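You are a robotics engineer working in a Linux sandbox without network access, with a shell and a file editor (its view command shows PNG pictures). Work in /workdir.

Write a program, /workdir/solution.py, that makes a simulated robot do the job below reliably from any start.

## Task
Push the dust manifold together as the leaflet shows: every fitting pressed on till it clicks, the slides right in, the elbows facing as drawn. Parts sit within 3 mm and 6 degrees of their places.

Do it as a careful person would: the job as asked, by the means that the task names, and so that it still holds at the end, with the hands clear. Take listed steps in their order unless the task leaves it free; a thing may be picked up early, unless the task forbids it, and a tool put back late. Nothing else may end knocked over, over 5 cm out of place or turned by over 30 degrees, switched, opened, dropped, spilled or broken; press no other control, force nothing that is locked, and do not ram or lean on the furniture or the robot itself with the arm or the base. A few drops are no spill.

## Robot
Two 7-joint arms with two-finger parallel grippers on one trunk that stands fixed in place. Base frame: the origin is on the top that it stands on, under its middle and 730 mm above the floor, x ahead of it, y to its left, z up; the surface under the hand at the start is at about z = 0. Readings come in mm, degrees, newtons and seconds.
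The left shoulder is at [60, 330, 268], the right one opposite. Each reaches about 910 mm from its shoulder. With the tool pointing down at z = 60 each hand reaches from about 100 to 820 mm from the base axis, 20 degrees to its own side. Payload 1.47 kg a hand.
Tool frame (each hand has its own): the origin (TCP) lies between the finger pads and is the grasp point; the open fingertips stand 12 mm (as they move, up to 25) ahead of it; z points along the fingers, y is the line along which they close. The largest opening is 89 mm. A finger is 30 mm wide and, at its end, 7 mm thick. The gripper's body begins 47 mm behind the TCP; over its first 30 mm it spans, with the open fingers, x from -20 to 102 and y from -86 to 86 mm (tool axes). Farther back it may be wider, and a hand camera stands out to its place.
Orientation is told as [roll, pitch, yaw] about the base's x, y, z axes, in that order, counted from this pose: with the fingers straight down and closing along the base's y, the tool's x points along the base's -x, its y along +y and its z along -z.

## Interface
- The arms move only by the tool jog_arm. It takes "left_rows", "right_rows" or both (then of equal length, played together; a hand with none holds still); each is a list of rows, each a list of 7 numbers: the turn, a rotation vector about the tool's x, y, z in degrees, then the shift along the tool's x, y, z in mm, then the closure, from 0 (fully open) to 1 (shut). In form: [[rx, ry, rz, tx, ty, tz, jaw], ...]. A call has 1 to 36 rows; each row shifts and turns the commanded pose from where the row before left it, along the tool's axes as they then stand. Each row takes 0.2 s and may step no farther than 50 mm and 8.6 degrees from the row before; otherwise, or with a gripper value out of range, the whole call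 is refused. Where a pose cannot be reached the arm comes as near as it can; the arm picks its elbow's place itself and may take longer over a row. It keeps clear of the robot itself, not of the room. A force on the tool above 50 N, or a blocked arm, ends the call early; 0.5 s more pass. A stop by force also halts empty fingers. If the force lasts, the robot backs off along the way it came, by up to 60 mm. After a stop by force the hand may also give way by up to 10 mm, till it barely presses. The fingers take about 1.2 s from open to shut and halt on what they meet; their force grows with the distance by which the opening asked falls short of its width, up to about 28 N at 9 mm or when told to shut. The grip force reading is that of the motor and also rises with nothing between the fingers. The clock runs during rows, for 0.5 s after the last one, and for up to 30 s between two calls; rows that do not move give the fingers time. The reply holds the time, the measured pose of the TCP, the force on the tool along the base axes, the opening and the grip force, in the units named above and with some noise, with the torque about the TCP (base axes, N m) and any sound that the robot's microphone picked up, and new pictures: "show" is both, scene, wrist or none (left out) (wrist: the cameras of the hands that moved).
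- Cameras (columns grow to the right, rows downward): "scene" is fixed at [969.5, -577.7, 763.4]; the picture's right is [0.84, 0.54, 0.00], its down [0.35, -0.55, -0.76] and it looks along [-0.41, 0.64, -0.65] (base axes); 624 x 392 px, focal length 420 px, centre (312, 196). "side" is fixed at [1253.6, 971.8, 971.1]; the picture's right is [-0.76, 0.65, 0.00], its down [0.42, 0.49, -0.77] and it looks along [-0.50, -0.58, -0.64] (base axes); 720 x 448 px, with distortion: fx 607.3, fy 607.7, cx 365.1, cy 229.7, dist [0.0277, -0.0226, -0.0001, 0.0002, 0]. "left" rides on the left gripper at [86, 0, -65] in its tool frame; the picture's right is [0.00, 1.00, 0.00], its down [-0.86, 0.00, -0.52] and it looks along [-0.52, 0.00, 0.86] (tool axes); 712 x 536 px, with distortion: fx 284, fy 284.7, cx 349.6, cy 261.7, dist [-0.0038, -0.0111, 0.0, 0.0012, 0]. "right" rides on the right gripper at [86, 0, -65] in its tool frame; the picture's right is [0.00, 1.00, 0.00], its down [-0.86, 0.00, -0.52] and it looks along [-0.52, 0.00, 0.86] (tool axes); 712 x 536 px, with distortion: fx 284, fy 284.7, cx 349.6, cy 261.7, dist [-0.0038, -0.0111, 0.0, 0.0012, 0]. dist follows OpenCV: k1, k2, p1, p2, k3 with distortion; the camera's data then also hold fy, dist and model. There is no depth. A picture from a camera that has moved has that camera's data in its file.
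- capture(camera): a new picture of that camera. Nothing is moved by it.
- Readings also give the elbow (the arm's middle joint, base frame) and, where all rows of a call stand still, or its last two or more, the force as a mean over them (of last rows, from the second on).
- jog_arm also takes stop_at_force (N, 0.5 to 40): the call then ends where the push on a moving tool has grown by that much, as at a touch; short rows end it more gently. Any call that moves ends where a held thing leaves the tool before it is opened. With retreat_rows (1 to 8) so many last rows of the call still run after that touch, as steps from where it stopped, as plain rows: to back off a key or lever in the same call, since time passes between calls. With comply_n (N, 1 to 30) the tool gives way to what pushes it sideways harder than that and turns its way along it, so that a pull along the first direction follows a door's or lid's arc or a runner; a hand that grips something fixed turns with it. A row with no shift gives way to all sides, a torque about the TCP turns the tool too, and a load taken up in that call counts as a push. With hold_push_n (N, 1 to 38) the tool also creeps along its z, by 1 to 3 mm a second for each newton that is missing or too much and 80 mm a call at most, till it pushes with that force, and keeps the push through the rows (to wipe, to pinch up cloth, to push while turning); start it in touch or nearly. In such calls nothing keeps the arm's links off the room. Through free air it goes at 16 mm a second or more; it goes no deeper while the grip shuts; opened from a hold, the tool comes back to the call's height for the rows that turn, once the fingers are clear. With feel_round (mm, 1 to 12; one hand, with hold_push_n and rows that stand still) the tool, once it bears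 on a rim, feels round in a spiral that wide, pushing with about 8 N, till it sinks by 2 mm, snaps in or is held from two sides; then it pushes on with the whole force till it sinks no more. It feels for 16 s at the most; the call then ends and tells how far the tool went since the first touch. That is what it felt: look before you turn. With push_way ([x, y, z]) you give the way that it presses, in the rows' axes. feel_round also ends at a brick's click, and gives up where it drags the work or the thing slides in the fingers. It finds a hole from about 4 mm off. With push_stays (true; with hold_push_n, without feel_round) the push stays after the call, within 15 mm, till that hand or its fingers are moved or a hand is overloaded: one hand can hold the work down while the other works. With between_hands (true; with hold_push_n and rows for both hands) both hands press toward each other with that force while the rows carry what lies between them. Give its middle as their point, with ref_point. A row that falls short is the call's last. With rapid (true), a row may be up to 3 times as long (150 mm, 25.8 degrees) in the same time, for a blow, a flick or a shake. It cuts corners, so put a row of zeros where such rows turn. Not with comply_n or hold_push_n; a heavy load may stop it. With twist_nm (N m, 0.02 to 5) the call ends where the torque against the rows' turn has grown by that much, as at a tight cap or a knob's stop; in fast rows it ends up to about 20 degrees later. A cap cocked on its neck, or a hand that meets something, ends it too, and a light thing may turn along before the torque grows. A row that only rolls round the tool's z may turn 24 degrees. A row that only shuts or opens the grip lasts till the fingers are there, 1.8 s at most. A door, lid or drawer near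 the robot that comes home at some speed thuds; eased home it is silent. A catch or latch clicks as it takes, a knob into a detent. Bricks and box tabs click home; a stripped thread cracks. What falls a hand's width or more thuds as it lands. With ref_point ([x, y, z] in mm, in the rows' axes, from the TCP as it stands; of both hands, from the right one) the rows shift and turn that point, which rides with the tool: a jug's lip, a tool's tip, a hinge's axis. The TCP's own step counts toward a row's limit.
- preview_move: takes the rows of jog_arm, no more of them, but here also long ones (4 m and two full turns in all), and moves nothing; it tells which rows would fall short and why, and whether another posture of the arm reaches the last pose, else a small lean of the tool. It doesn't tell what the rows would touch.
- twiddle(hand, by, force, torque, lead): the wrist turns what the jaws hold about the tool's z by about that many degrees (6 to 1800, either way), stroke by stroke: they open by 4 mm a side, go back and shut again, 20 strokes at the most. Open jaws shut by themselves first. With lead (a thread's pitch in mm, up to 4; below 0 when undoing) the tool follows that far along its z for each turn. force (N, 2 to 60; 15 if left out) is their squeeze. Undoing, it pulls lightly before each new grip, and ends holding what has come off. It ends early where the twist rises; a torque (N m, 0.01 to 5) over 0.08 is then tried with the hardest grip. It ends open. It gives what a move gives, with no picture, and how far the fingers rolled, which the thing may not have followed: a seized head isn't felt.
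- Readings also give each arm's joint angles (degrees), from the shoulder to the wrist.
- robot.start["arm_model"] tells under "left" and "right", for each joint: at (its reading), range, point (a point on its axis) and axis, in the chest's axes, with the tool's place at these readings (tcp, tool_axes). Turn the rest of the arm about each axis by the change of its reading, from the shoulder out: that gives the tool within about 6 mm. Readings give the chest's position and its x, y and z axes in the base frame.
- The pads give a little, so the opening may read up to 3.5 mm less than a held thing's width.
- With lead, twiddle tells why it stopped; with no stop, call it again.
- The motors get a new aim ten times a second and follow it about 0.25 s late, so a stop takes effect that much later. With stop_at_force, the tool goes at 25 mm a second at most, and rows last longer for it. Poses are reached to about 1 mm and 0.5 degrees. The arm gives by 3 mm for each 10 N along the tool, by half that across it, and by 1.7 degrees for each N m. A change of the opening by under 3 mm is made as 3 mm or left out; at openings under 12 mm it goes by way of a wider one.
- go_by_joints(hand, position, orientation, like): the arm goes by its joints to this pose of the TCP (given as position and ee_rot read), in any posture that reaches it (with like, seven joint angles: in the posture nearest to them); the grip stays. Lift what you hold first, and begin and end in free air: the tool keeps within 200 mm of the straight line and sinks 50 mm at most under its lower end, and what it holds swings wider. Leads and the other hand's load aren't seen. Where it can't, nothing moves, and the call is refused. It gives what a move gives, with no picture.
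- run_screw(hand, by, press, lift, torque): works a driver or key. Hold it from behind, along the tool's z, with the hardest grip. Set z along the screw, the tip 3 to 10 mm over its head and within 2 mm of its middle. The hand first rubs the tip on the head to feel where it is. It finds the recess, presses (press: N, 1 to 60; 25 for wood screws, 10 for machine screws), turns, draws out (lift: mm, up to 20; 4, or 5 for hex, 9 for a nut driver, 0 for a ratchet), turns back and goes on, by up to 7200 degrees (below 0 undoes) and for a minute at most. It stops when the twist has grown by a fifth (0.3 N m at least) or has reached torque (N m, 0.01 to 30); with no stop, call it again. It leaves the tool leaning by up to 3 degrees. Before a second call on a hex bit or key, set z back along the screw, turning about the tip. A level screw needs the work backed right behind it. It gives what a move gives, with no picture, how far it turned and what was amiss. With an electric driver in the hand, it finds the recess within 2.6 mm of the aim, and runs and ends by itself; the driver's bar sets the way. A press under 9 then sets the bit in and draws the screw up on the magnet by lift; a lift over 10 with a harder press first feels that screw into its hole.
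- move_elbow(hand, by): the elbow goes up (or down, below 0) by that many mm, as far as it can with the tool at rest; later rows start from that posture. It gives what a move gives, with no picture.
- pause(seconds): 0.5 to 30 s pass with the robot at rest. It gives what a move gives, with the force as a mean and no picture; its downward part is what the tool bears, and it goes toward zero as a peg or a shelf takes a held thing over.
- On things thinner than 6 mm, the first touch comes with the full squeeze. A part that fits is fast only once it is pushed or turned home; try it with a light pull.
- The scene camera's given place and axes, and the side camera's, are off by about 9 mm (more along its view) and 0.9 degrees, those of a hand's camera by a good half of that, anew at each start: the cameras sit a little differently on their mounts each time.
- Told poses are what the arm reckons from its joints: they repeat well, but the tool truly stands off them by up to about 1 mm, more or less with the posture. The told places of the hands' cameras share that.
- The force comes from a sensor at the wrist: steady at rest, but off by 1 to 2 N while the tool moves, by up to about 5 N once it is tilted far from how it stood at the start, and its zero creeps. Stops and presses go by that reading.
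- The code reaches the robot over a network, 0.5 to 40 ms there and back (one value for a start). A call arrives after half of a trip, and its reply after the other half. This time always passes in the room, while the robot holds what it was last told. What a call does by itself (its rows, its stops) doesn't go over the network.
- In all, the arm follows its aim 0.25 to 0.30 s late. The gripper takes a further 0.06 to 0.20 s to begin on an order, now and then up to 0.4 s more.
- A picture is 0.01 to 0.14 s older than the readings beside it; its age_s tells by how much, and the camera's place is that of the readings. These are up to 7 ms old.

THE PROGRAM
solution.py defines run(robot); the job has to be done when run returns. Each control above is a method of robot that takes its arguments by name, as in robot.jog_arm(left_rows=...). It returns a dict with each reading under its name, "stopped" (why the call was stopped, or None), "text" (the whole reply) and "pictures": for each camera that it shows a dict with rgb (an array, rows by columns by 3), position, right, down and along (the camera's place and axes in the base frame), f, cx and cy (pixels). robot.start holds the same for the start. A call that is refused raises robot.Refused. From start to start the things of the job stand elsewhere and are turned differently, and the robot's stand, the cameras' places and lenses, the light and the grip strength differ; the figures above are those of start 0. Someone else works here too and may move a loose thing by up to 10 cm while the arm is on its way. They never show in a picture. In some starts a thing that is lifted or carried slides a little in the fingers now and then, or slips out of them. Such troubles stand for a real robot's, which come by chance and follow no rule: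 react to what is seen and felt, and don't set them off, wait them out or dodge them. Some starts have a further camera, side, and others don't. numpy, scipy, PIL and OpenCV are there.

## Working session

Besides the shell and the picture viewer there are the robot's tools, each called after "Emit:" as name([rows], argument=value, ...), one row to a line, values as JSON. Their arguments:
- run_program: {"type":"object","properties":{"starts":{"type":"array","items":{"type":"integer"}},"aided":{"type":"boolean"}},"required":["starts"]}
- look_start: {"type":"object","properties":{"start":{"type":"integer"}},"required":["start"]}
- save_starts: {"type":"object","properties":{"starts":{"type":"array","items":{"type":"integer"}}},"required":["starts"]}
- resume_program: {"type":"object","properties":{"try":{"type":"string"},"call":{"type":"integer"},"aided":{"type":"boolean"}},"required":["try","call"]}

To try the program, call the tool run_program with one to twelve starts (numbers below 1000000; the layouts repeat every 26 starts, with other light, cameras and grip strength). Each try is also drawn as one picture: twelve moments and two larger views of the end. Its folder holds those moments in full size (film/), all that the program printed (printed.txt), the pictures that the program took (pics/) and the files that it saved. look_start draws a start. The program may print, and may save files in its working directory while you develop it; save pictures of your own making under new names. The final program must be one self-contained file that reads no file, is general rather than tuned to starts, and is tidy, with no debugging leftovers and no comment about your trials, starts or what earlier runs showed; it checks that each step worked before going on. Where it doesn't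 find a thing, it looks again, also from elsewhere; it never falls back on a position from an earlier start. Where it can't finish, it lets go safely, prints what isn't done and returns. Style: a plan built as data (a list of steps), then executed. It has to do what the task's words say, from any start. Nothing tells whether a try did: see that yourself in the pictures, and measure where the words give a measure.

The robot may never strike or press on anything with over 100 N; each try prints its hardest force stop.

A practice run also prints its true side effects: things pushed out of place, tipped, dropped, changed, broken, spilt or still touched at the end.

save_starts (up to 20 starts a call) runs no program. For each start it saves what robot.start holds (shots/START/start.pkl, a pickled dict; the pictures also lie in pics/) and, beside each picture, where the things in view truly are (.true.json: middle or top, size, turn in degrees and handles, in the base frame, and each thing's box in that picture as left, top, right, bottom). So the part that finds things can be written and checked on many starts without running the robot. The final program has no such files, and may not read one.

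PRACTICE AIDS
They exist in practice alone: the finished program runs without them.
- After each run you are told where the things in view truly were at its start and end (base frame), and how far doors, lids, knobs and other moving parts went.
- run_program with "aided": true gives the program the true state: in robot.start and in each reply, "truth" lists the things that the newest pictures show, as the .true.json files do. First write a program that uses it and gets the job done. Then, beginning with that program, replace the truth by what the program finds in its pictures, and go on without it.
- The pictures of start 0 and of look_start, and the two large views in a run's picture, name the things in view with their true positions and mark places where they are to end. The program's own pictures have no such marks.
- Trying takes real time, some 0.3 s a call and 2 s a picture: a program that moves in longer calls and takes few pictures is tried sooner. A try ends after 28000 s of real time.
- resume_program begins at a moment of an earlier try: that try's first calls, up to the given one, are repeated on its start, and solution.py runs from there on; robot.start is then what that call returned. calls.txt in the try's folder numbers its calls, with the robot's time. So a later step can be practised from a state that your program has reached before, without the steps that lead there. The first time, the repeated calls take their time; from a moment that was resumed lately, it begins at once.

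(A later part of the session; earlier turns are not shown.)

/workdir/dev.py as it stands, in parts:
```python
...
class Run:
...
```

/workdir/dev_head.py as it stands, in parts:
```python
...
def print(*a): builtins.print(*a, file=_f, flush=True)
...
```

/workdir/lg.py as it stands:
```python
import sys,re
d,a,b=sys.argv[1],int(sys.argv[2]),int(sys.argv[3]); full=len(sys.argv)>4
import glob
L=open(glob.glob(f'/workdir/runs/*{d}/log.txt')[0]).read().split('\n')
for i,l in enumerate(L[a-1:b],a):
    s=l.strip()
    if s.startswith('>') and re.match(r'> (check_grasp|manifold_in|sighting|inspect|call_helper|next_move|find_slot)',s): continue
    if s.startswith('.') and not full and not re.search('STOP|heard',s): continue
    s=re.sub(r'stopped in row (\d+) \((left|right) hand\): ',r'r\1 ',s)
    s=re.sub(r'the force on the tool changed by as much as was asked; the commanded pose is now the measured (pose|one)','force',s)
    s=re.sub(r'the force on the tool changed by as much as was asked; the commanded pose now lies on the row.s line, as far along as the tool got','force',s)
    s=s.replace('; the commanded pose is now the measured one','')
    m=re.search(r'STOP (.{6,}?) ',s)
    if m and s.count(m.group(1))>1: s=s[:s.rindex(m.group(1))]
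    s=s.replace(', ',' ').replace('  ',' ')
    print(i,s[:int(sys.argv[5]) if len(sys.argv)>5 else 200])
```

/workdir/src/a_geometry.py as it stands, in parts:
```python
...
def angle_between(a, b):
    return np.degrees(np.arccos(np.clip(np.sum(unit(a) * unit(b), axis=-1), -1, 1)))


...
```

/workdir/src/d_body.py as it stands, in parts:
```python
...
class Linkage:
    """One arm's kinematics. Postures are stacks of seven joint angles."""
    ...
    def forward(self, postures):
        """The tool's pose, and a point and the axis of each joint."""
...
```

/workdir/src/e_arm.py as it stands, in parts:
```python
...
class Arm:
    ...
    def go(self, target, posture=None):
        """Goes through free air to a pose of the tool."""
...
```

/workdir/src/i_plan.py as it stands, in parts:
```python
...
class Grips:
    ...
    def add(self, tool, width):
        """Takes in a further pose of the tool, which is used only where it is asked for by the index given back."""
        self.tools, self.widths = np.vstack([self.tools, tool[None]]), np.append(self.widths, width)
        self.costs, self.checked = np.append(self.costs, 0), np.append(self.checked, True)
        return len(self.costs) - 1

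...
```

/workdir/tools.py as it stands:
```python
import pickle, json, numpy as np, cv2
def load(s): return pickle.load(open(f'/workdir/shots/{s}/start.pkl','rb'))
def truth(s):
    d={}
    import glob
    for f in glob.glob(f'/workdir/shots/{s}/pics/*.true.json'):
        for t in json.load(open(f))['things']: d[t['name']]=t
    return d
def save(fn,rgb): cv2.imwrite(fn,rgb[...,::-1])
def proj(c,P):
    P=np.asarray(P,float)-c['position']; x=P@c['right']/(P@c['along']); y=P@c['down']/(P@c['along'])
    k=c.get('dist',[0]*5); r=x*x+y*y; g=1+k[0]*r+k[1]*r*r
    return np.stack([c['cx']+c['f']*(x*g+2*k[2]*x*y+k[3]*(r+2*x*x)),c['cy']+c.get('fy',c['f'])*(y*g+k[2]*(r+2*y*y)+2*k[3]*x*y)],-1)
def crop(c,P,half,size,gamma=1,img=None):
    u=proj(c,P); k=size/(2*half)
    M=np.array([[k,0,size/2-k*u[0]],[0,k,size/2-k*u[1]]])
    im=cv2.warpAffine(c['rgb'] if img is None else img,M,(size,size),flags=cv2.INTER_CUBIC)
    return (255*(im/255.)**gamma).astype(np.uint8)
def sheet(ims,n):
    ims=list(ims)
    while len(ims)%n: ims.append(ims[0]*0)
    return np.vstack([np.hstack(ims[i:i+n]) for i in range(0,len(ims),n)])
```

Emit:
run_program(starts=[153,154,139,147], aided=true)

```text
start 153: the program ran to its end; ended at 1722 s after 1136 calls; force stops 0; side effects: none; picture: runs/026_start153/film.png
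truly, at the start (base frame, mm): dust manifold chamber middle [436.0, -2.0, 39.0], turned 118.0 degrees; red gate slide middle [360.0, -204.0, 20.0], turned 45.0 degrees; yellow gate slide middle [228.0, -334.0, 20.0], turned 111.0 degrees; blue gate slide middle [295.0, -278.0, 20.0], turned 175.0 degrees; red blast gate middle [33.0, -191.0, 27.0], turned -5.0 degrees; large riser pipe middle [511.0, 283.0, 31.0], turned 130.0 degrees; large pipe elbow middle [563.0, 214.0, 29.0], turned -21.0 degrees; yellow blast gate middle [273.0, -175.0, 31.0], turned 75.0 degrees; medium riser pipe middle [728.0, 152.0, 27.0], turned -33.0 degrees; medium pipe elbow middle [614.0, 98.0, 26.0], turned -33.0 degrees; blue blast gate middle [140.0, -270.0, 31.0], turned 43.0 degrees; small riser pipe middle [664.0, 366.0, 24.0], turned 134.0 degrees; small pipe elbow middle [823.0, 292.0, 14.0], turned 105.0 degrees; green blanking cap middle [221.0, -83.0, 19.0], turned 18.0 degrees; vacuum hose adaptor middle [112.0, -126.0, 31.0], turned -39.0 degrees; manifold leaflet middle [209.0, 212.0, 133.0], turned 50.0 degrees
truly, at the end (base frame, mm): dust manifold chamber middle [436.0, -2.0, 39.0], turned 118.0 degrees; red gate slide middle [532.0, -65.0, 93.0], turned 118.0 degrees; yellow gate slide middle [482.0, 28.0, 93.0], turned 118.0 degrees; blue gate slide middle [437.0, 116.0, 93.0], turned 118.0 degrees; red blast gate middle [520.0, -71.0, 85.0], turned 117.0 degrees; large riser pipe middle [520.0, -71.0, 134.0], turned -2.0 degrees; large pipe elbow middle [523.0, -76.0, 195.0], turned 118.0 degrees; yellow blast gate middle [471.0, 22.0, 85.0], turned 118.0 degrees; medium riser pipe middle [471.0, 22.0, 127.0], turned -94.0 degrees; medium pipe elbow middle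 [476.0, 24.0, 176.0], turned 118.0 degrees; blue blast gate middle [425.0, 110.0, 85.0], turned 118.0 degrees; small riser pipe middle [425.0, 110.0, 119.0], turned 93.0 degrees; small pipe elbow middle [422.0, 115.0, 157.0], turned 118.0 degrees; green blanking cap middle [413.0, -71.0, 73.0], turned 81.0 degrees; vacuum hose adaptor middle [362.0, 27.0, 96.0], turned -123.0 degrees

start 154: the program ran to its end; ended at 1679 s after 1095 calls; force stops 0; side effects: none; picture: runs/026_start154/film.png
truly, at the start (base frame, mm): dust manifold chamber middle [416.0, -46.0, 39.0], turned 132.0 degrees; red gate slide middle [635.0, -130.0, 20.0], turned 134.0 degrees; yellow gate slide middle [798.0, -231.0, 20.0], turned 70.0 degrees; blue gate slide middle [703.0, -175.0, 20.0], turned -30.0 degrees; red blast gate middle [634.0, -254.0, 31.0], turned -159.0 degrees; large riser pipe middle [8.0, 146.0, 30.0], turned -120.0 degrees; large pipe elbow middle [209.0, 146.0, 29.0], turned 87.0 degrees; yellow blast gate middle [542.0, -206.0, 31.0], turned 134.0 degrees; medium riser pipe middle [208.0, 45.0, 26.0], turned -150.0 degrees; medium pipe elbow middle [288.0, 151.0, 26.0], turned 165.0 degrees; blue blast gate middle [557.0, -351.0, 31.0], turned -172.0 degrees; small riser pipe middle [100.0, 19.0, 19.0], turned -59.0 degrees; small pipe elbow middle [189.0, 316.0, 23.0], turned -38.0 degrees; green blanking cap middle [481.0, -291.0, 19.0], turned 169.0 degrees; vacuum hose adaptor middle [568.0, -426.0, 28.0], turned 176.0 degrees; manifold leaflet middle [263.0, -303.0, 133.0], turned 133.0 degrees
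truly, at the end (base frame, mm): dust manifold chamber middle [415.0, -46.0, 39.0], turned 132.0 degrees; red gate slide middle [523.0, -83.0, 93.0], turned 132.0 degrees; yellow gate slide middle [453.0, -6.0, 93.0], turned 132.0 degrees; blue gate slide middle [386.0, 69.0, 93.0], turned 132.0 degrees; red blast gate middle [514.0, -92.0, 85.0], turned 132.0 degrees; large riser pipe middle [514.0, -92.0, 134.0], turned 119.0 degrees; large pipe elbow middle [518.0, -96.0, 195.0], turned 132.0 degrees; yellow blast gate middle [443.0, -14.0, 85.0], turned 132.0 degrees; medium riser pipe middle [443.0, -14.0, 127.0], turned -107.0 degrees; medium pipe elbow middle [448.0, -10.0, 176.0], turned 134.0 degrees; blue blast gate middle [376.0, 60.0, 85.0], turned 132.0 degrees; small riser pipe middle [376.0, 60.0, 119.0], turned 131.0 degrees; small pipe elbow middle [372.0, 64.0, 157.0], turned 133.0 degrees; green blanking cap middle [410.0, -118.0, 73.0], turned 135.0 degrees; vacuum hose adaptor middle [337.0, -36.0, 96.0], turned -138.0 degrees

start 139: the program ran to its end; ended at 1760 s after 1191 calls; force stops 0; side effects: none; picture: runs/026_start139/film.png
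truly, at the start (base frame, mm): dust manifold chamber middle [409.0, 51.0, 39.0], turned 48.0 degrees; red gate slide middle [370.0, -241.0, 20.0], turned -126.0 degrees; yellow gate slide middle [223.0, -367.0, 20.0], turned 133.0 degrees; blue gate slide middle [291.0, -256.0, 20.0], turned 46.0 degrees; red blast gate middle [221.0, -189.0, 31.0], turned 46.0 degrees; large riser pipe middle [823.0, 277.0, 30.0], turned 34.0 degrees; large pipe elbow middle [753.0, 249.0, 29.0], turned 152.0 degrees; yellow blast gate middle [257.0, -113.0, 31.0], turned -144.0 degrees; medium riser pipe middle [530.0, 249.0, 26.0], turned -33.0 degrees; medium pipe elbow middle [724.0, 159.0, 26.0], turned 96.0 degrees; blue blast gate middle [156.0, -131.0, 31.0], turned -180.0 degrees; small riser pipe middle [702.0, 334.0, 24.0], turned -103.0 degrees; small pipe elbow middle [857.0, 214.0, 23.0], turned 178.0 degrees; green blanking cap middle [179.0, -314.0, 19.0], turned 39.0 degrees; vacuum hose adaptor middle [32.0, -227.0, 23.0], turned -118.0 degrees; manifold leaflet middle [208.0, 209.0, 99.0], turned 58.0 degrees
truly, at the end (base frame, mm): dust manifold chamber middle [409.0, 51.0, 39.0], turned 48.0 degrees; red gate slide middle [384.0, -59.0, 93.0], turned 48.0 degrees; yellow gate slide middle [454.0, 18.0, 93.0], turned 48.0 degrees; blue gate slide middle [521.0, 93.0, 93.0], turned 49.0 degrees; red blast gate middle [374.0, -51.0, 85.0], turned 48.0 degrees; large riser pipe middle [374.0, -51.0, 134.0], turned -87.0 degrees; large pipe elbow middle [370.0, -55.0, 195.0], turned 48.0 degrees; yellow blast gate middle [444.0, 27.0, 85.0], turned 48.0 degrees; medium riser pipe middle [444.0, 27.0, 127.0], turned -57.0 degrees; medium pipe elbow middle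 [448.0, 23.0, 176.0], turned 47.0 degrees; blue blast gate middle [510.0, 102.0, 85.0], turned 49.0 degrees; small riser pipe middle [510.0, 102.0, 119.0], turned 83.0 degrees; small pipe elbow middle [514.0, 106.0, 157.0], turned 47.0 degrees; green blanking cap middle [337.0, 49.0, 73.0], turned -32.0 degrees; vacuum hose adaptor middle [410.0, 131.0, 96.0], turned -53.0 degrees

start 147: the program ran to its end; ended at 1391 s after 929 calls; force stops 0; side effects: none; picture: runs/026_start147/film.png
truly, at the start (base frame, mm): dust manifold chamber middle [420.0, -21.0, 39.0], turned 90.0 degrees; red gate slide middle [558.0, -247.0, 20.0], turned -158.0 degrees; yellow gate slide middle [607.0, -432.0, 20.0], turned -157.0 degrees; blue gate slide middle [580.0, -364.0, 20.0], turned -92.0 degrees; red blast gate middle [460.0, -343.0, 31.0], turned 93.0 degrees; large riser pipe middle [561.0, 249.0, 30.0], turned -33.0 degrees; large pipe elbow middle [498.0, 380.0, 29.0], turned -6.0 degrees; yellow blast gate middle [456.0, -258.0, 31.0], turned 93.0 degrees; medium riser pipe middle [436.0, 197.0, 27.0], turned -62.0 degrees; medium pipe elbow middle [534.0, 190.0, 27.0], turned 45.0 degrees; blue blast gate middle [436.0, -421.0, 31.0], turned 118.0 degrees; small riser pipe middle [410.0, 288.0, 24.0], turned -27.0 degrees; small pipe elbow middle [586.0, 398.0, 23.0], turned 79.0 degrees; green blanking cap middle [389.0, -246.0, 19.0], turned -26.0 degrees; vacuum hose adaptor middle [328.0, -425.0, 31.0], turned 88.0 degrees; manifold leaflet middle [174.0, -1.0, 133.0], turned 86.0 degrees
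truly, at the end (base frame, mm): dust manifold chamber middle [420.0, -21.0, 39.0], turned 90.0 degrees; red gate slide middle [474.0, -122.0, 93.0], turned 90.0 degrees; yellow gate slide middle [475.0, -16.0, 93.0], turned 90.0 degrees; blue gate slide middle [476.0, 83.0, 93.0], turned 90.0 degrees; red blast gate middle [461.0, -121.0, 85.0], turned 90.0 degrees; large riser pipe middle [461.0, -121.0, 134.0], turned -120.0 degrees; large pipe elbow middle [461.0, -127.0, 195.0], turned 89.0 degrees; yellow blast gate middle [462.0, -16.0, 85.0], turned 90.0 degrees; medium riser pipe middle [462.0, -16.0, 127.0], turned -79.0 degrees; medium pipe elbow middle [468.0, -17.0, 176.0], turned 88.0 degrees; blue blast gate middle [462.0, 84.0, 85.0], turned 89.0 degrees; small riser pipe middle [462.0, 84.0, 119.0], turned 35.0 degrees; small pipe elbow middle [462.0, 89.0, 157.0], turned 89.0 degrees; green blanking cap middle [368.0, -71.0, 73.0], turned 50.0 degrees; vacuum hose adaptor middle [368.0, 39.0, 96.0], turned 60.0 degrees
```

```bash
cd /workdir
./ov.sh 026 400
```

```text
== 026_start139
  63 adaptor | 5.7 l36/28 l36/75 ; 91 HALT pick_up the left arm finds no clear way ; 7.7 l36/16 l36/43 r36/63 r36/0
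  284 blue gate | 1.4 l41/1 l41/0 ; 327 DQ
  763 red slide | 1.9 l14/15 l14/15 ; 798 DQ
  1074 small elbow | NONE ; make_room ; 6.6 l32/28 l32/32 r28/62 r28/15 ; 1154 DQ ; 1215 insp 4.4/0.5 ; press_home
  1246 medium elbow | 3.6 l39/10 l39/34 r35/62 r35/15 ; 1269 HALT check_grasp the medium elbow slipped out of the fingers ; 5.1 l39/19 l39/47 r35/73 r35/0 ; 1370 insp 2.4/0.5 ; press_home
  1402 large elbow | 4.9 l47/3 l47/84 r43/75 r43/33 ; feel ; 1577 HALT inspect the large elbow is not seen on its seat ; 5.0 l47/4 l47/42 r43/62 r43/15 ; press_home
  1707 The manifold is complete. | 
  1708 real 2079 cpu 228 calls 1178 pics 208 | 
== 026_start147
  710 small riser | 4.2 l25/36 l25/60 ; press_home
  952 small elbow | 4.0 l32/1 l32/52 r28/53 r28/0 ; 1006 DQ ; press_home ; 1046 DQ
  1078 medium elbow | 3.7 l39/2 l39/77 r35/44 r35/15 ; press_home
  1205 large elbow | 4.4 l47/13 l47/76 r43/59 r43/0 ; press_home
  1341 The manifold is complete. | 
  1342 real 1684 cpu 196 calls 921 pics 171 | 
== 026_start153
  survey: small elbow err [-718.6 -410.3   16. ] tilt 38.2/107 yaw 128.8/105.0 c
  310 yellow gate | 0.8 l48/1 l48/0 ; 357 DQ
  392 red gate | 396 DQ ; 2.7 l56/14 l56/0 ; 423 HALT pick_up the left arm finds no clear way ; 3.8 l56/14 l56/0 ; 461 HALT pick_up go_by_joints was refused: it found no way there; nothing moved ; 5.3 l40/6 l40/15 ; 504 HALT pick_up go_by_joints was refused: it found no way there; nothing moved ; 6.6 l56/15 l56/0 ; 544 HALT pick_up go_by_joints was refused: it found no way there; nothing moved ; 0.7 l56/0 l56/0
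  1009 small riser | 4.3 l25/20 l25/75 ; 1044 DQ ; 1045 DQ ; press_home
  1241 small elbow | 5.1 r32/24 r32/60 ; 1261 HALT sighting the small elbow is not where it was ; 1272 unconfirmed ; 14.4 l32/31 l32/75 ; press_home
  1368 medium elbow | 3.6 l39/6 l39/69 r35/37 r35/0 ; 1392 HALT check_grasp the medium elbow slipped out of the fingers ; 4.5 r39/11 r39/76 l35/61 l35/0 ; press_home
  1513 large elbow | 3.7 l47/6 l47/53 r47/53 r47/0
  1605 The manifold is complete. | 
  1606 real 1964 cpu 229 calls 1120 pics 200 | 
== 026_start154
  62 adaptor | 4.6 r52/2 r52/61 l36/44 l36/15
  476 blue slide | 5.6 REST r16/15 r16/15 ; 2.1 r14/0 r14/0 ; 599 insp 5.1/2.3 ; press_home
  628 yellow slide | 13.9 r14/30 r14/30 ; 649 LEAN ; 650 LEAN ; 651 LEAN ; 652 LEAN
  965 large riser | 4.3 r40/25 r40/75 ; 993 HALT pick_up the right arm finds no clear way ; 5.3 r40/24 r40/75 ; 1025 HALT pick_up the right arm finds no clear way ; 5.2 r47/25 r47/56 l40/53 l40/15
  1138 small elbow | 5.0 r32/13 r32/46 l28/66 l28/33 ; press_home
  1280 medium elbow | 4.1 r39/3 r39/56 l35/54 l35/0 ; press_home
  1417 large elbow | 4.2 r47/6 r47/47 l47/59 l47/0
  1533 The manifold is complete. | 
  1534 real 1933 cpu 198 calls 1071 pics 175 | 
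```

```bash
cd /workdir; python lg.py 026_start154 636 662 x 260; echo; python lg.py 026_start154 975 996 x 220; echo; python lg.py 026_start139 72 93 x 200
```

```text
636 < confirm 0.67 True err [0.4 0.1 0.7] tilt 0.1/0 yaw 69.4/70.0
638 < next_move 13.9 r14/30 r14/30 cpu 5
639 > pick_up
640 . #441 734s jog r [739.9 -231.8 135.4] F [0.7 -0.3 -0.7] w 24.7
641 . #442 736s go_ r [686.6 -263.2 572.6] F [0.8 0.1 -0.6] w 24.7 dq 1
642 . #443 738s go_ r [787.2 -226.5 102.1] F [0.2 0.1 -0.6] w 24.7 dq 3 like [ 167. -51. -145.  79. -64.  44.  69.] got [ 165. -52. -141.  79. -67.  46.  70.]
644 . #444 PIC 88 right
645 < sighting 0.72 [ 0.3 -0.3 0. ] [-0.1 0.  0.1]
646 . #445 740s jog r [795.8 -230.2 84.5] F [0.4 0.2 -0.5] w 24.7 stop=6
647 . #446 742s jog r [806.6 -232.6 67.1] F [0.7 0.0 -0.3] w 24.7 stop=6
648 . #447 743s jog r [812.8 -236.7 54.9] F [0.4 -0.1 -0.2] w 24.7 stop=6
649 . #448 745s jog r [818.1 -237.6 46.5] F [0.7 0.0 -0.3] w 24.7 stop=6  the right forearm leant on something up to 9 N
650 . #449 746s jog r [818.8 -238.2 47.3] F [0.5 -0.1 -0.2] w 13.9  the right forearm leant on something up to 12 N
651 . #450 747s jog r [818.2 -237.6 49.7] F [0.6 -0.1 -0.9] w 13.9  the right forearm leant on something up to 11 N
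652 . #451 750s jog r [818.0 -237.1 115.3] F [0.5 0.2 -0.7] w 13.9  the right forearm leant on something up to 6 N
654 . #452 PIC 89 right
655 < check_grasp 0.43 0.43 [-0. -0.3 0.1] [-0.3 0. -0. ] err [ 1.1 -0.7 0.9] tilt 0.1/0 yaw 69.5/69.0
656 > seat
657 . #453 751s go_ r [815.0 -271.8 547.2] F [0.8 0.1 -0.2] w 13.9 dq 2 like [ 138. -37. -109.  73. -90.  30.  86.] got [ 138. -38. -107.  73. -91.  31.  86.]
658 . #454 753s go_ r [639.0 -107.7 747.5] F [0.9 0.1 -0.3] w 13.9 dq 2
659 REFUSED go_by_joints go_by_joints was refused: it found no way there; nothing moved [ 87.  9. -60.  85. -125. -15. 128.]
660 . #455 754s go_ r [566.1 3.1 699.0] F [1.0 -0.1 -0.8] w 13.9 dq 5
661 . #456 756s go_ r [557.7 93.2 546.4] F [0.6 -0.2 -0.8] w 13.9 dq 4
662 . #457 757s go_ r [507.2 42.6 164.5] F [0.3 -0.3 -1.1] w 13.9 dq 4

975 . #687 1058s go_ l [272.6 -190.6 303.0] F [-0.6 0.4 -0.2] w 43.2 dq 3
976 . #688 1061s go_ l [74.9 67.8 403.5] F [-0.2 0.4 0.3] w 43.2 dq 4 like [ 86. -38. 15. 123. -17. 99. 118.] got [ 90. -37. 13. 123. -18. 99. 120.]
977 . #689 1062s go_ l [-10.2 169.4 421.6] F [-0.9 0.2 0.2] w 43.2 dq 5 like [106. -48. 11. 121. -5. 113. 104.] got [101. -48. 13. 121. -3. 112. 101.]
978 . #690 1064s go_ l [-133.8 249.4 371.5] F [-0.7 0.2 0.4] w 43.2 dq 4 like [128. -35. 44. 123. -16. 114. 102.] got [124. -37. 46. 123. -15. 113. 99.]
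979 . #691 1065s go_ l [-133.7 248.8 172.2] F [-0.3 0.1 0.2] w 43.2 dq 3
980 . #692 PIC 119 left
981 < confirm 0.55 True err [0. 0.6 0.3] tilt 95.1/95 yaw 87.7/-126.0
983 < next_move 4.3 r40/25 r40/75
984 > pick_up
985 . #693 1069s go_ l [-134.2 248.6 372.5] F [-0.1 0.4 0.3] w 43.2 dq 4 like [128. -35. 44. 123. -16. 114. 102.] got [124. -37. 46. 123. -15. 113. 99.]
986 . #694 1070s go_ l [-10.5 169.3 421.7] F [-0.8 0.2 0.0] w 43.2 dq 0 like [106. -48. 11. 121. -5. 113. 104.] got [105. -48. 11. 121. -4. 113. 103.]
987 . #695 1072s go_ l [205.6 139.8 518.6] F [0.0 0.0 0.1] w 43.2 dq 3 like [ 44. -38.  9. 102. -3. 109. 108.] got [ 41. -38. 10. 101. -2. 110. 106.]
988 . #696 1075s go_ l [345.7 386.1 614.8] F [-0.4 0.4 -0.1] w 43.2 dq 1
989 . #697 1076s go_ l [141.1 648.1 706.3] F [-0.2 0.7 0.3] w 43.2 dq 2
990 . #698 1078s go_ l [-209.5 554.7 789.1] F [-0.3 0.6 0.5] w 43.2 dq 4
991 . #699 1080s jog r [120.6 15.1 788.8] F [0.0 -0.8 -0.6] w 50.4
992 . #700 1080s go_ l [-209.1 555.1 788.9] F [-0.3 0.5 0.1] w 43.2 dq 5
993 !! HALT pick_up the right arm finds no clear way
994 > let_go
995 > confirm large riser
996 . #701 1084s go_ r [132.7 13.3 789.0] F [-0.1 -0.8 -0.8] w 50.4 dq 1

72 . #53 112s go_ r [60.5 -167.7 134.3] F [0.2 0.2 0.2] w 88.8 dq 0
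73 . #54 PIC 23 right
74 . #55 113s go_ r [64.2 -156.3 325.8] F [0.4 0.6 -0.2] w 88.8 dq 2
75 . #56 115s go_ r [186.1 83.1 428.4] F [0.1 0.2 -0.2] w 88.8 dq 1
76 . #57 117s go_ r [411.1 155.5 464.4] F [0.1 0.0 -0.1] w 88.8 dq 1
77 . #58 119s go_ r [419.9 -41.7 265.7] F [0.2 0.4 0.5] w 88.8 dq 2
78 . #59 120s go_ r [171.1 -155.4 185.5] F [-0.2 0.6 0.4] w 88.8 dq 2
79 . #60 PIC 24 right
80 < confirm 0.20 0.23 0.23 0.35 0.35 0.49 0.49 0.36 True err [-1.6 -0.9 1.6] tilt 99.2/100 yaw 85.9/-118.0
82 < next_move 5.7 l36/28 l36/75
83 > pick_up
84 . #61 125s go_ r [391.7 -274.7 304.5] F [0.2 0.5 -0.5] w 88.8 dq 1
85 . #62 127s go_ r [396.4 -560.4 462.0] F [0.3 0.2 0.1] w 88.8 dq 2
86 . #63 128s go_ r [150.9 -732.8 633.0] F [-0.1 0.1 0.4] w 88.8 dq 4
87 . #64 130s go_ r [-116.2 -633.5 788.5] F [0.6 0.1 0.2] w 88.8 dq 7
88 . #65 132s jog l [377.5 180.7 788.5] F [0.4 -0.1 0.1] w 46.8
89 . #66 135s go_ r [389.5 -449.1 788.7] F [-0.2 -0.3 0.3] w 88.8 dq 4
90 . #67 138s go_ r [120.3 15.2 788.3] F [-0.1 0.0 -0.3] w 88.8 dq 1
91 !! HALT pick_up the left arm finds no clear way
92 > let_go
93 > confirm adaptor
```

```bash
cd /workdir; python lg.py 026_start153 392 470 x 230 | grep -v PIC; grep -h " like .* got" runs/026*/log.txt | grep " dq \([2-9][0-9]\|1[0-9][0-9]\)" | sed 's/  */ /g; s/F \[[^]]*\]//' | cut -c1-200
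```

```text
392 > fit red gate
393 > confirm red gate
394 . #274 431s go_ l [470.0 22.8 206.7] F [0.3 -1.2 -0.9] w 59.2 dq 1
395 . #275 434s go_ l [261.0 42.0 787.7] F [1.8 -1.0 -2.3] w 59.2 dq 3
396 . #276 437s go_ r [417.2 -211.0 231.4] F [-0.3 -0.1 -0.1] w 88.7 dq 106 like [ -78.  60.  54. 139. -118. -53. 170.] got [-118.  98.  76. 162. -14.  26.  64.]
397 . #277 440s go_ r [666.8 -325.1 115.4] F [-0.8 0.0 -0.2] w 88.7 dq 3
398 . #278 441s go_ r [792.1 -413.2 332.9] F [-0.2 -0.4 -0.3] w 88.7 dq 3
399 . #279 444s go_ r [219.7 -202.1 153.4] F [-0.2 -0.7 0.2] w 88.7 dq 8
401 . #281 445s go_ r [97.8 -96.9 88.7] F [0.1 -0.7 0.3] w 88.7 dq 0
403 < confirm 0.58 True err [0.4 0.8 1.6] tilt 13.5/15 yaw -5.2/-5.0
405 . #283 451s go_ r [122.3 -157.2 115.9] F [-0.4 -0.8 0.3] w 88.7 dq 5
407 . #285 452s go_ r [122.2 -156.9 154.9] F [-0.5 -0.9 0.1] w 88.7 dq 0
408 . #286 454s go_ r [448.3 6.6 227.4] F [-0.6 -0.3 -0.1] w 88.7 dq 5
409 . #287 457s go_ r [146.0 -185.3 290.6] F [-0.1 -0.8 0.2] w 88.7 dq 5
410 . #288 458s go_ r [139.3 -189.6 102.6] F [-0.2 -0.5 0.0] w 88.7 dq 3
412 < find_slot 10.00 7.00 0.50 9.00 15.00 0.59 7.21 13.00 True err [0.4 0.8 1.6] tilt 13.5/15 yaw -5.2/-5.0
414 < next_move 2.7 l56/14 l56/0
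415 > pick_up
416 . #290 460s go_ r [139.6 -189.5 142.0] F [-0.2 -0.6 0.1] w 88.7 dq 0
417 . #291 461s go_ r [599.9 -358.8 201.1] F [-0.2 -0.4 -0.2] w 88.7 dq 2
418 . #292 463s go_ r [476.5 -883.3 522.7] F [-0.5 -0.4 -0.1] w 88.7 dq 2
419 . #293 465s go_ r [-17.1 -846.6 780.7] F [-0.3 -1.2 0.0] w 88.7 dq 7
420 . #294 466s go_ r [-115.5 -633.1 788.2] F [-0.4 -0.9 0.1] w 88.7 dq 12
421 . #295 468s jog l [260.6 42.2 788.3] F [2.2 -0.7 -2.8] w 67.3
422 . #296 469s go_ r [-208.9 -554.7 788.4] F [-0.3 -1.0 0.2] w 88.7 dq 6
423 !! HALT pick_up the left arm finds no clear way
424 > let_go
425 > confirm red gate
426 . #297 473s go_ l [242.5 30.6 788.3] F [2.3 -0.9 -2.8] w 67.3 dq 1
427 . #298 474s go_ r [2.6 -752.3 615.3] F [0.1 -1.0 0.0] w 88.7 dq 3
428 . #299 477s go_ r [293.3 -680.9 431.3] F [-0.1 -0.1 -0.2] w 88.7 dq 0
429 . #300 480s go_ r [391.3 -407.2 279.2] F [-0.3 -0.6 0.0] w 88.7 dq 5
430 . #301 481s go_ r [219.1 -203.6 155.2] F [-0.4 -0.8 0.6] w 88.7 dq 11
432 . #303 484s go_ r [99.6 -98.3 91.3] F [-0.4 -0.8 0.1] w 88.7 dq 2
434 < confirm 0.58 True err [0.2 1. 1.7] tilt 13.7/15 yaw -5.0/-5.0
436 . #305 489s go_ r [122.6 -156.7 115.9] F [-0.3 -0.8 0.2] w 88.7 dq 5
438 . #307 490s go_ r [122.5 -157.5 155.7] F [-0.2 -0.9 0.1] w 88.7 dq 0
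439 . #308 493s go_ r [448.3 8.5 227.7] F [-0.9 -0.4 -0.3] w 88.7 dq 6
440 . #309 495s go_ r [146.0 -184.6 291.7] F [-0.5 -0.8 0.2] w 88.7 dq 2
441 . #310 497s go_ r [139.1 -189.4 103.1] F [-0.4 -0.6 0.1] w 88.7 dq 0
443 < find_slot 10.01 7.00 0.51 9.00 15.00 0.59 7.18 13.00 True err [0.2 1. 1.7] tilt 13.7/15 yaw -5.0/-5.0
445 < next_move 3.8 l56/14 l56/0
446 > pick_up
447 . #312 498s go_ r [138.6 -189.4 143.2] F [0.0 -1.0 -0.2] w 88.7 dq 0
448 . #313 500s go_ r [600.0 -308.2 201.6] F [-0.4 -0.1 -0.2] w 88.7 dq 2
449 . #314 501s go_ r [568.6 -800.7 521.7] F [-0.5 0.0 -0.3] w 88.7 dq 3
450 . #315 503s go_ r [119.9 -849.9 781.1] F [-0.4 -0.8 0.4] w 88.7 dq 5
451 . #316 504s go_ r [-0.9 -675.4 788.3] F [-0.6 -1.1 -0.3] w 88.7 dq 5
452 . #317 506s go_ r [-209.0 -555.1 788.9] F [-0.2 -0.9 0.2] w 88.7 dq 6
453 . #318 508s go_ l [224.4 -130.7 522.8] F [1.0 -1.5 -1.3] w 67.3 dq 2
454 . #319 509s go_ l [122.2 -74.8 139.4] F [-0.1 -1.1 -0.2] w 67.3 dq 0
455 . #320 511s go_ l [2.1 -179.5 133.5] F [0.1 -0.9 -0.4] w 67.3 dq 1
456 REFUSED go_by_joints go_by_joints was refused: it found no way there; nothing moved [ 70. 31. 34. 102. -30. 65. -67.]
457 . #321 512s go_ l [10.0 -189.5 116.9] F [0.1 -1.1 -0.6] w 67.3 dq 0
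458 REFUSED go_by_joints go_by_joints was refused: it found no way there; nothing moved [ 70. 31. 34. 102. -30. 65. -67.]
459 . #322 512s go_ l [13.5 -194.2 109.0] F [0.3 -1.1 -0.6] w 67.3 dq 0
460 REFUSED go_by_joints go_by_joints was refused: it found no way there; nothing moved [ 70. 31. 34. 102. -30. 65. -67.]
461 !! HALT pick_up go_by_joints was refused: it found no way there; nothing moved
462 > let_go
463 > confirm red gate
464 . #323 513s go_ r [-208.3 -555.9 788.6] F [-0.4 -0.8 0.2] w 88.7 dq 6
465 . #324 516s go_ l [19.8 -52.9 267.4] F [-0.9 -0.7 0.6] w 67.3 dq 2
466 . #325 517s go_ l [50.0 -27.2 289.0] F [-0.9 -0.3 0.5] w 67.3 dq 1
467 . #326 518s go_ l [218.7 8.4 373.7] F [-0.6 -0.6 0.7] w 67.3 dq 4
468 . #327 520s go_ l [179.4 0.6 788.5] F [2.0 -1.3 -2.8] w 67.3 dq 3
469 . #328 523s go_ r [0.9 -752.4 616.3] F [-0.8 -0.6 -0.2] w 88.7 dq 2
470 . #329 525s go_ r [294.1 -681.0 431.6] F [-0.7 -0.6 -0.2] w 88.7 dq 0
 . #228 398s go_ r [726.0, -141.4, 583.0]  w 46.4 dq 107 like [ 20. 7. -4. 87. -73. 19. -48.] got [ 48. 52. -111. 39. -101. -50. 55.] 
 . #567 826s go_ r [370.0, -20.1, 893.0]  w 46.4 dq 112 like [ 38. -23. 8. 88. 64. 9. 84.] got [135. -16. -52. 43. 141. -36. -28.] 
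 . #809 1163s go_ r [490.2, 78.1, 665.6]  w 39.1 dq 90 like [ 44. -7. 2. 86. -19. 38. 89.] got [135. -24. -63. 82. -60. 54. 108.] 
 . #907 1327s go_ r [487.8, -87.1, 813.2]  w 46.4 dq 23 like [ 32. -7. 4. 59. -18. 62. 74.] got [ 56. -7. -15. 58. -24. 64. 76.] 
 . #1159 1727s go_ l [375.8, -48.2, 308.6]  w 0.0 dq 20 like [ 38. 3. 12. 101. -1. 77. 9.] got [ 58. 3. -8. 100. 0. 77. 8.] 
 . #701 1035s go_ l [304.6, 1.2, 679.6]  w 42.7 dq 111 like [109. -51. -19. 122. -90. 58. -27.] got [ -3. -40. 25. 94. -144. -36. 71.] 
 . #725 1066s go_ l [166.0, -41.2, 533.4]  w 42.7 dq 190 like [109. -49. -5. 137. -75. 65. -61.] got [ 80. -23. 24. 116. 116. -60. 124.] 
 . #876 1327s go_ l [637.8, 475.9, 726.2]  w 58.3 dq 29 like [-11. -7. -1. 87. -45. 24. -68.] got [ 18. -8. -26. 86. -52. 27. -64.] 
 . #249 405s go_ r [417.6, -210.2, 231.2]  w 88.7 dq 107 like [ -78. 60. 54. 139. -118. -53. 170.] got [-118. 99. 75. 162. -14. 26. 64.] 
 . #276 437s go_ r [417.2, -211.0, 231.4]  w 88.7 dq 106 like [ -78. 60. 54. 139. -118. -53. 170.] got [-118. 98. 76. 162. -14. 26. 64.] 
 . #754 1101s go_ r [490.5, -581.7, 777.2]  w 88.7 dq 92 like [-23. -9. 0. 65. -22. 63. 91.] got [ 69. -24. -50. 62. -67. 80. 106.] 
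 . #755 1104s go_ r [639.6, -469.6, 718.5]  w 88.7 dq 65 like [ -8. -7. -2. 87. -46. 26. 43.] got [ 58. -14. -55. 84. -66. 37. 52.] 
```

```bash
cd /workdir; for s in 139 147 153; do grep -B3 -A1 " dq \([4-9][0-9]\|1[0-9][0-9]\) like" runs/026_start$s/log.txt | sed 's/  */ /g; s/F \[[^]]*\]//' | cut -c1-170; done; grep -h REFUSED runs/026*/log.txt | sed 's/.*moved//; s/  */ /g' | sort | uniq -c | sort -rn | head -40;  grep -c " dq " runs/026*/log.txt
```

```text
 . #226 391s go_ l [508.8, 101.3, 172.3]  w 40.8 dq 0 
 . #227 394s jog l [508.5, 100.5, 128.1]  w 40.8 stop=5 
 > call_helper 
 . #228 398s go_ r [726.0, -141.4, 583.0]  w 46.4 dq 107 like [ 20. 7. -4. 87. -73. 19. -48.] got [ 48. 52. -111. 39. -101. -50. 55.] 
 . #229 403s go_ r [507.3, -29.4, 168.4]  w 46.4 dq 1 
--
 . #565 818s go_ l [454.9, -123.8, 163.2]  w 13.9 dq 1 
 . #566 820s jog l [454.2, -123.2, 117.6]  w 13.9 stop=5 
 > call_helper 
 . #567 826s go_ r [370.0, -20.1, 893.0]  w 46.4 dq 112 like [ 38. -23. 8. 88. 64. 9. 84.] got [135. -16. -52. 43. 141. -36. -28.] 
 . #568 828s go_ r [284.9, -242.4, 440.2]  w 46.4 dq 2 like [ 57. -36. 15. 134. 128. -81. 42.] got [ 54. -37. 16. 134. 129. -80. 41.] 
--
 . #807 PIC 142 left
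 < check_grasp 0.60 [-0.5 0.3 0.6] [-0.3 0.6 0. ] err [0.2 0.3 0.8] tilt 72.4/73 yaw -14.2/-15.0 
 . #808 1161s jog r [235.4, -25.7, 788.9]  w 39.1 
 . #809 1163s go_ r [490.2, 78.1, 665.6]  w 39.1 dq 90 like [ 44. -7. 2. 86. -19. 38. 89.] got [135. -24. -63. 82. -60. 54. 108.] 
 . #810 1166s go_ r [513.7, 79.6, 291.4]  w 39.1 dq 3 
 . #699 1020s jog r [462.0, 104.2, 205.1]  w 27.6 stop=5 
 > call_helper 
 . #700 1031s go_ l [480.3, 235.4, 555.9]  w 42.7 dq 3 
 . #701 1035s go_ l [304.6, 1.2, 679.6]  w 42.7 dq 111 like [109. -51. -19. 122. -90. 58. -27.] got [ -3. -40. 25. 94. -144. -36. 71.] 
 . #702 1038s go_ l [165.9, -41.5, 532.5]  w 42.7 dq 4 like [109. -49. -5. 137. -75. 65. -61.] got [104. -48. -3. 137. -73. 62. -62.] 
--
 < manifold_in 0.41 0.36 0.33 0.35 seat [0. 0.1 0.6] tilt 0.0 
 < inspect 0.41 0.36 0.33 0.35 0.58 0.58 1.8 mm 0.5 deg [ 0.2 -0.9 1.5] err [0.7 0.1 0.4] tilt 0.5/0 yaw 89.5/89.0 
 > press_home
 . #725 1066s go_ l [166.0, -41.2, 533.4]  w 42.7 dq 190 like [109. -49. -5. 137. -75. 65. -61.] got [ 80. -23. 24. 116. 116. -60. 124.] 
 . #726 1070s go_ l [121.2, -15.7, 788.6]  w 42.7 dq 11 
 > call_helper 
 . #247 401s go_ r [792.1, -412.5, 332.8]  w 88.7 dq 4 
 . #248 402s go_ r [667.5, -326.5, 116.2]  w 88.7 dq 4 
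 . #249 405s go_ r [417.6, -210.2, 231.2]  w 88.7 dq 107 like [ -78. 60. 54. 139. -118. -53. 170.] got [-118. 99. 75. 162. -14. 26. 64.] 
 . #250 408s go_ r [414.0, -85.2, 182.0]  w 88.7 dq 9 
--
 > confirm red gate
 . #274 431s go_ l [470.0, 22.8, 206.7]  w 59.2 dq 1 
 . #275 434s go_ l [261.0, 42.0, 787.7]  w 59.2 dq 3 
 . #276 437s go_ r [417.2, -211.0, 231.4]  w 88.7 dq 106 like [ -78. 60. 54. 139. -118. -53. 170.] got [-118. 98. 76. 162. -14. 26. 64.] 
 . #277 440s go_ r [666.8, -325.1, 115.4]  w 88.7 dq 3 
--
 . #753 1098s jog l [431.7, 131.8, 162.2]  w 24.4 stop=5 
 > call_helper 
 REFUSED go_by_joints go_by_joints was refused: it found no way there; nothing moved [ -8. -7. -2. 87. -46. 26. 43.]
 . #754 1101s go_ r [490.5, -581.7, 777.2]  w 88.7 dq 92 like [-23. -9. 0. 65. -22. 63. 91.] got [ 69. -24. -50. 62. -67. 80. 106.] 
 . #755 1104s go_ r [639.6, -469.6, 718.5]  w 88.7 dq 65 like [ -8. -7. -2. 87. -46. 26. 43.] got [ 58. -14. -55. 84. -66. 37. 52.] 
 . #756 1106s go_ r [709.9, -196.2, 407.2]  w 88.7 dq 2 
      3  [106. -8. -20. 91. -35. 164. 96.]
      3  [ 70. 31. 34. 102. -30. 65. -67.]
      3  [ 7. 15. -9. 75. 89. 90. 155.]
      3  [ 68. 32. 38. 100. -32. 69. 113.]
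      2  [102. -26. 23. 69. -51. 83. 8.]
      2  [ 70. -8. -10. 75. 62. 21. -80.]
      2  [ 65. 7. -10. 112. 55. 14. -46.]
      2  [ 50. 19. 48. 119. -25. 46. -13.]
      2  [ 19. -8. -9. 77. -65. 17. 68.]
      2  [ 14. 4. -2. 127. -139. -35. -81.]
      2  [ 14. -7. 14. 74. -46. 42. -73.]
      2  [ 0. -19. 18. 89. 67. 26. -91.]
      1  [36. -7. 5. 87. 28. 31. 50.]
      1  [-92. -8. -2. 65. -39. 55. 89.]
      1  [-47. -9. -3. 66. -38. 54. 89.]
      1  [-43. -7. 10. 64. -31. 61. 2.]
      1  [-42. 7. 17. 86. -63. 22. 3.]
      1  [-11. -7. -1. 87. -45. 24. -68.]
      1  [ 89. -27. 8. 79. -64. 58. -17.]
      1  [ 87. 9. -60. 85. -125. -15. 128.]
      1  [ 84. -17. -26. 87. 75. 14. 36.]
      1  [ 75. 7. -10. 117. 81. -14. -19.]
      1  [ 73. 13. -76. 119. 62. 66. 29.]
      1  [ 68. -11. 4. 70. 56. 12. 49.]
      1  [ 6. 23. -1. 92. 28. 83. 58.]
      1  [ 51. 16. 45. 121. -33. 49. -10.]
      1  [ 49. 7. -17. 65. -41. 28. 67.]
      1  [ 49. 34. 15. 102. 11. -33. 151.]
      1  [ 47. 29. -16. 92. -59. -12. 59.]
      1  [ 40. 30. 4. 72. -2. 78. -18.]
      1  [ 4. 7. -9. 131. 72. 67. -140.]
      1  [ 33. 26. 5. 88. -50. 27. 73.]
      1  [ 32. -7. -2. 65. -74. 20. -33.]
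      1  [ 30. 17. -2. 100. -38. 16. 76.]
      1  [ 3. 7. 5. 123. 64. 98. -129.]
      1  [ 28. 7. -5. 118. -91. -23. 17.]
      1  [ 27. 9. 1. 122. -95. -14. -38.]
      1  [ 26. 7. 2. 67. -30. 37. 29.]
      1  [ 25. 9. 5. 76. -38. 24. 63.]
      1  [ 20. -7. 8. 65. -65. 22. 15.]
runs/026_start139/log.txt:353
runs/026_start147/log.txt:240
runs/026_start153/log.txt:406
runs/026_start154/log.txt:371
```

```bash
cd /workdir; export OMP_NUM_THREADS=1 OPENBLAS_NUM_THREADS=1; cat > t43.py <<'E'
from dev import *
import re
K=Run('023_start150').K['right']
O=[x for d in ('104','130') for x in pickle.load(open(f'runs/025_start{d}/go.pkl','rb'))]
def feat(q):
    T,P,A=K.forward(q); J=np.hstack([np.cross(A,T[:3,3]-P)/300,A]); u,s,vt=np.linalg.svd(J.T); n=vt[-1]
    elb=np.linalg.norm(np.cross(A[:3],P[3]-P[:3]).T@n[:3])
    return s[-1],angle_between(T[:3,2],-Z),T[2,3],elb,np.linalg.norm(P[5]-P[1])
ok=np.array([feat(g) for q0,g,q,t,r in O if not r and abs(q-g).max()<40])
print('ok pct',*np.percentile(ok,[2,10,25,50,75,90,98],axis=0).round(2).tolist(),sep='\n')
for q0,g,q,t,r in O:
    if r or abs(q-g).max()>=40: print('R' if r else 'W',g.round(),np.array(feat(g)))
seen=set()
for f in glob.glob('runs/026*/log.txt'):
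    for l in open(f):
        m=re.search(r'nothing moved \[(.*?)\]',l) or re.search(r' dq (?:[4-9]\d|1\d\d) like \[(.*?)\]',l)
        if m and m.group(1) not in seen: seen.add(m.group(1)); g=np.array(m.group(1).split(),float); print('r' if 'REF' in l else 'w',g,np.array(feat(g)))
E
python t43.py | sed 's/  */ /g; s/\. / /g'
```

```text
ok pct
[0.02, 36.65, 430.99, 0.91, 482.76]
[0.06, 61.59, 491.09, 2.69, 521.53]
[0.1, 77.19, 581.37, 6.57, 553.21]
[0.15, 96.02, 716.07, 14.21, 588.02]
[0.25, 112.86, 858.14, 28.74, 615.72]
[0.3, 129.29, 952.43, 40.28, 632.11]
[0.37, 144.44, 1041.52, 52.14, 641.01]
R [ -4 4 6 55 -31 3 -98.] [ 0.1 118.96 979.52 10.27 624.27]
W [-24 -3 2 113 -38 -40 -25.] [ 0.18 101.92 628.09 9.27 458.93]
R [-16 23 15 60 166 49 -29.] [ 0.27 145.26 797.02 46.44 615.39]
W [-39 2 -26 114 -48 -61 -44.] [ 0.29 107.42 604.17 7.89 457 ]
R [ -4 -3 -35 81 -28 -7 16.] [ 0.04 107.28 843.44 11.42 566.87]
R [ -15 -15 35 115 -167 62 -72.] [ 0.43 139.18 697.5 62.21 451.13]
R [ -16 10 12 69 -169 33 33.] [ 0.29 131.98 795.97 27.36 596.78]
R [ -1 -2 33 69 47 48 -73.] [ 0.21 77.2 764.87 6.89 596.84]
W [ 20 5 -4 89 -36 -5 -118.] [ 0.05 90 670.11 15.84 544.68]
W [-17 6 23 79 56 5 -47.] [ 0.11 92.53 712.61 17.86 572.74]
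R [ 31 -5 -17 102 -170 90 82.] [ 0.49 166.45 827.16 15.67 502.79]
R [ 22 7 14 96 -166 49 89.] [ 0.4 124.39 633.56 22.61 523.92]
R [-17 33 -2 75 123 73 -82.] [ 0.35 112.28 508.83 63.91 583.53]
W [ -8 2 14 69 -13 36 37.] [ 0.25 73.31 741.61 6.55 597.03]
r [ 89 -27 8 79 -64 58 -17.] [ 0.31 94.52 893.64 81.36 573.22]
r [102 -26 23 69 -51 83 8.] [ 0.23 77.49 847.79 79.85 597.45]
w [ 20 7 -4 87 -73 19 -48.] [ 0.2 80.91 585.56 19.54 550.72]
w [ 38 -23 8 88 64 9 84.] [ 0.17 110.1 895.01 63.7 547.72]
r [ -8 35 33 82 49 103 64.] [ 0.33 75.52 332.33 78.13 565.11]
r [ 6 23 -1 92 28 83 58.] [ 0.35 31.9 208.8 59.01 535.31]
w [ 44 -7 2 86 -19 38 89.] [ 0.32 65.14 667.29 22.36 553.68]
r [ 25 9 5 76 -38 24 63.] [ 0.24 75.96 654.35 23.82 580.95]
r [ 0 -19 18 89 67 26 -91.] [ 0.24 95.24 810.65 61.93 544.68]
r [ 84 -17 -26 87 75 14 36.] [ 0.18 105.91 824.21 59.47 550.72]
r [ 26 7 2 67 -30 37 29.] [ 0.25 73.61 714.97 17.77 601.76]
r [ 33 26 5 88 -50 27 73.] [ 0.27 50.15 310.08 57.98 547.72]
r [ 73 13 -76 119 62 66 29.] [ 0.18 42.12 235.39 114.95 435.62]
r [ -9 -18 36 122 25 80 -29.] [ 0.4 15.34 284.97 75.12 422.97]
r [ 4 7 -9 131 72 67 -140.] [ 0.46 60.18 182.39 23.57 383.41]
r [ 20 -7 8 65 -65 22 15.] [ 0.21 111.21 940.52 20.28 605.89]
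r [-42 7 17 86 -63 22 3.] [ 0.22 76.98 591.14 20.62 553.68]
r [-43 -7 10 64 -31 61 2.] [ 0.22 69.11 790.33 20.69 607.89]
r [ 14 -7 14 74 -46 42 -73.] [ 0.28 82.74 792.48 22.01 585.89]
r [ 87 9 -60 85 -125 -15 128.] [ 0.07 80.34 541.46 10.89 556.61]
r [-92 -8 -2 65 -39 55 89.] [ 0.24 77.05 824.1 23.27 605.89]
r [-47 -9 -3 66 -38 54 89.] [ 0.25 77.36 826.29 26.46 603.85]
r [106 -8 -20 91 -35 164 96.] [ 0.34 70.09 537.77 27.47 538.47]
r [36 -7 5 87 28 31 50.] [ 0.27 72.42 690.03 22.34 550.72]
r [ 70 -8 -10 75 62 21 -80.] [ 0.21 102.44 862.78 24.71 583.44]
r [ 65 7 -10 112 55 14 -46.] [ 0.17 53.52 337.61 22.7 463.95]
r [ 75 7 -10 117 81 -14 -19.] [ 0.02 59.69 322.72 19.85 443.86]
r [ 32 -7 -2 65 -74 20 -33.] [ 0.19 114.62 945.92 19.85 605.89]
r [ 11 3 -5 122 -121 -55 60.] [ 0.3 47.33 274.82 9.65 422.96]
r [ 28 7 -5 118 -91 -23 17.] [ 0.07 57.5 302.25 22.26 439.75]
r [ 40 30 4 72 -2 78 -18.] [ 0.25 0.07 253.85 59.59 590.65]
r [ 19 -8 -9 77 -65 17 68.] [ 0.18 102.7 852.2 24.41 578.42]
r [ 3 7 5 123 64 98 -129.] [ 0.49 76.48 282.35 22.8 418.68]
w [109 -51 -19 122 -90 58 -27.] [ 0.43 86.5 675.45 158.07 422.96]
w [109 -49 -5 137 -75 65 -61.] [ 0.46 73.88 532.3 153.76 355.79]
r [ 49 34 15 102 11 -33 151.] [ 0.24 76.74 310.99 53.61 501.5 ]
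r [ 68 -11 4 70 56 12 49.] [ 0.16 113.66 951.93 31.87 595.23]
r [ 49 7 -17 65 -41 28 67.] [ 0.21 87.24 779.51 17.71 605.89]
r [ 30 17 -2 100 -38 16 76.] [ 0.21 51.09 332.78 44.99 508.57]
r [ 47 29 -16 92 -59 -12 59.] [ 0.07 65.33 325.43 13.06 535.31]
r [-11 -7 -1 87 -45 24 -68.] [ 0.23 82.8 723.85 22.15 550.72]
r [ -23 -9 -0 65 -22 62 -102.] [ 0.23 65.4 783.59 26.56 605.89]
r [ 14 4 -2 127 -139 -35 -81.] [ 0.19 30.12 169.98 12.34 401.28]
r [ 27 9 1 122 -95 -14 -38.] [ 0.02 49.32 229.49 27.04 422.96]
w [ -78 60 54 139 -118 -53 170.] [ 0.35 95 233.88 150.41 346.4 ]
r [ 70 31 34 102 -30 65 -67.] [ 0.35 13.9 95.62 87.46 501.51]
r [ 50 19 48 119 -25 46 -13.] [ 0.33 5.94 126.21 78.05 435.62]
r [ 51 16 45 121 -33 49 -10.] [ 0.34 13.46 126.26 67.28 427.22]
r [ 68 32 38 100 -32 69 113.] [ 0.35 15.13 106.84 90.6 508.58]
r [ 7 15 -9 75 89 90 155.] [ 0.31 86.67 602.01 35.19 583.44]
r [ -8 -7 -2 87 -46 26 43.] [ 0.24 81.65 717.82 22.14 550.72]
w [-23 -9 0 65 -22 63 91.] [ 0.23 64.46 779.39 26.56 605.89]
```

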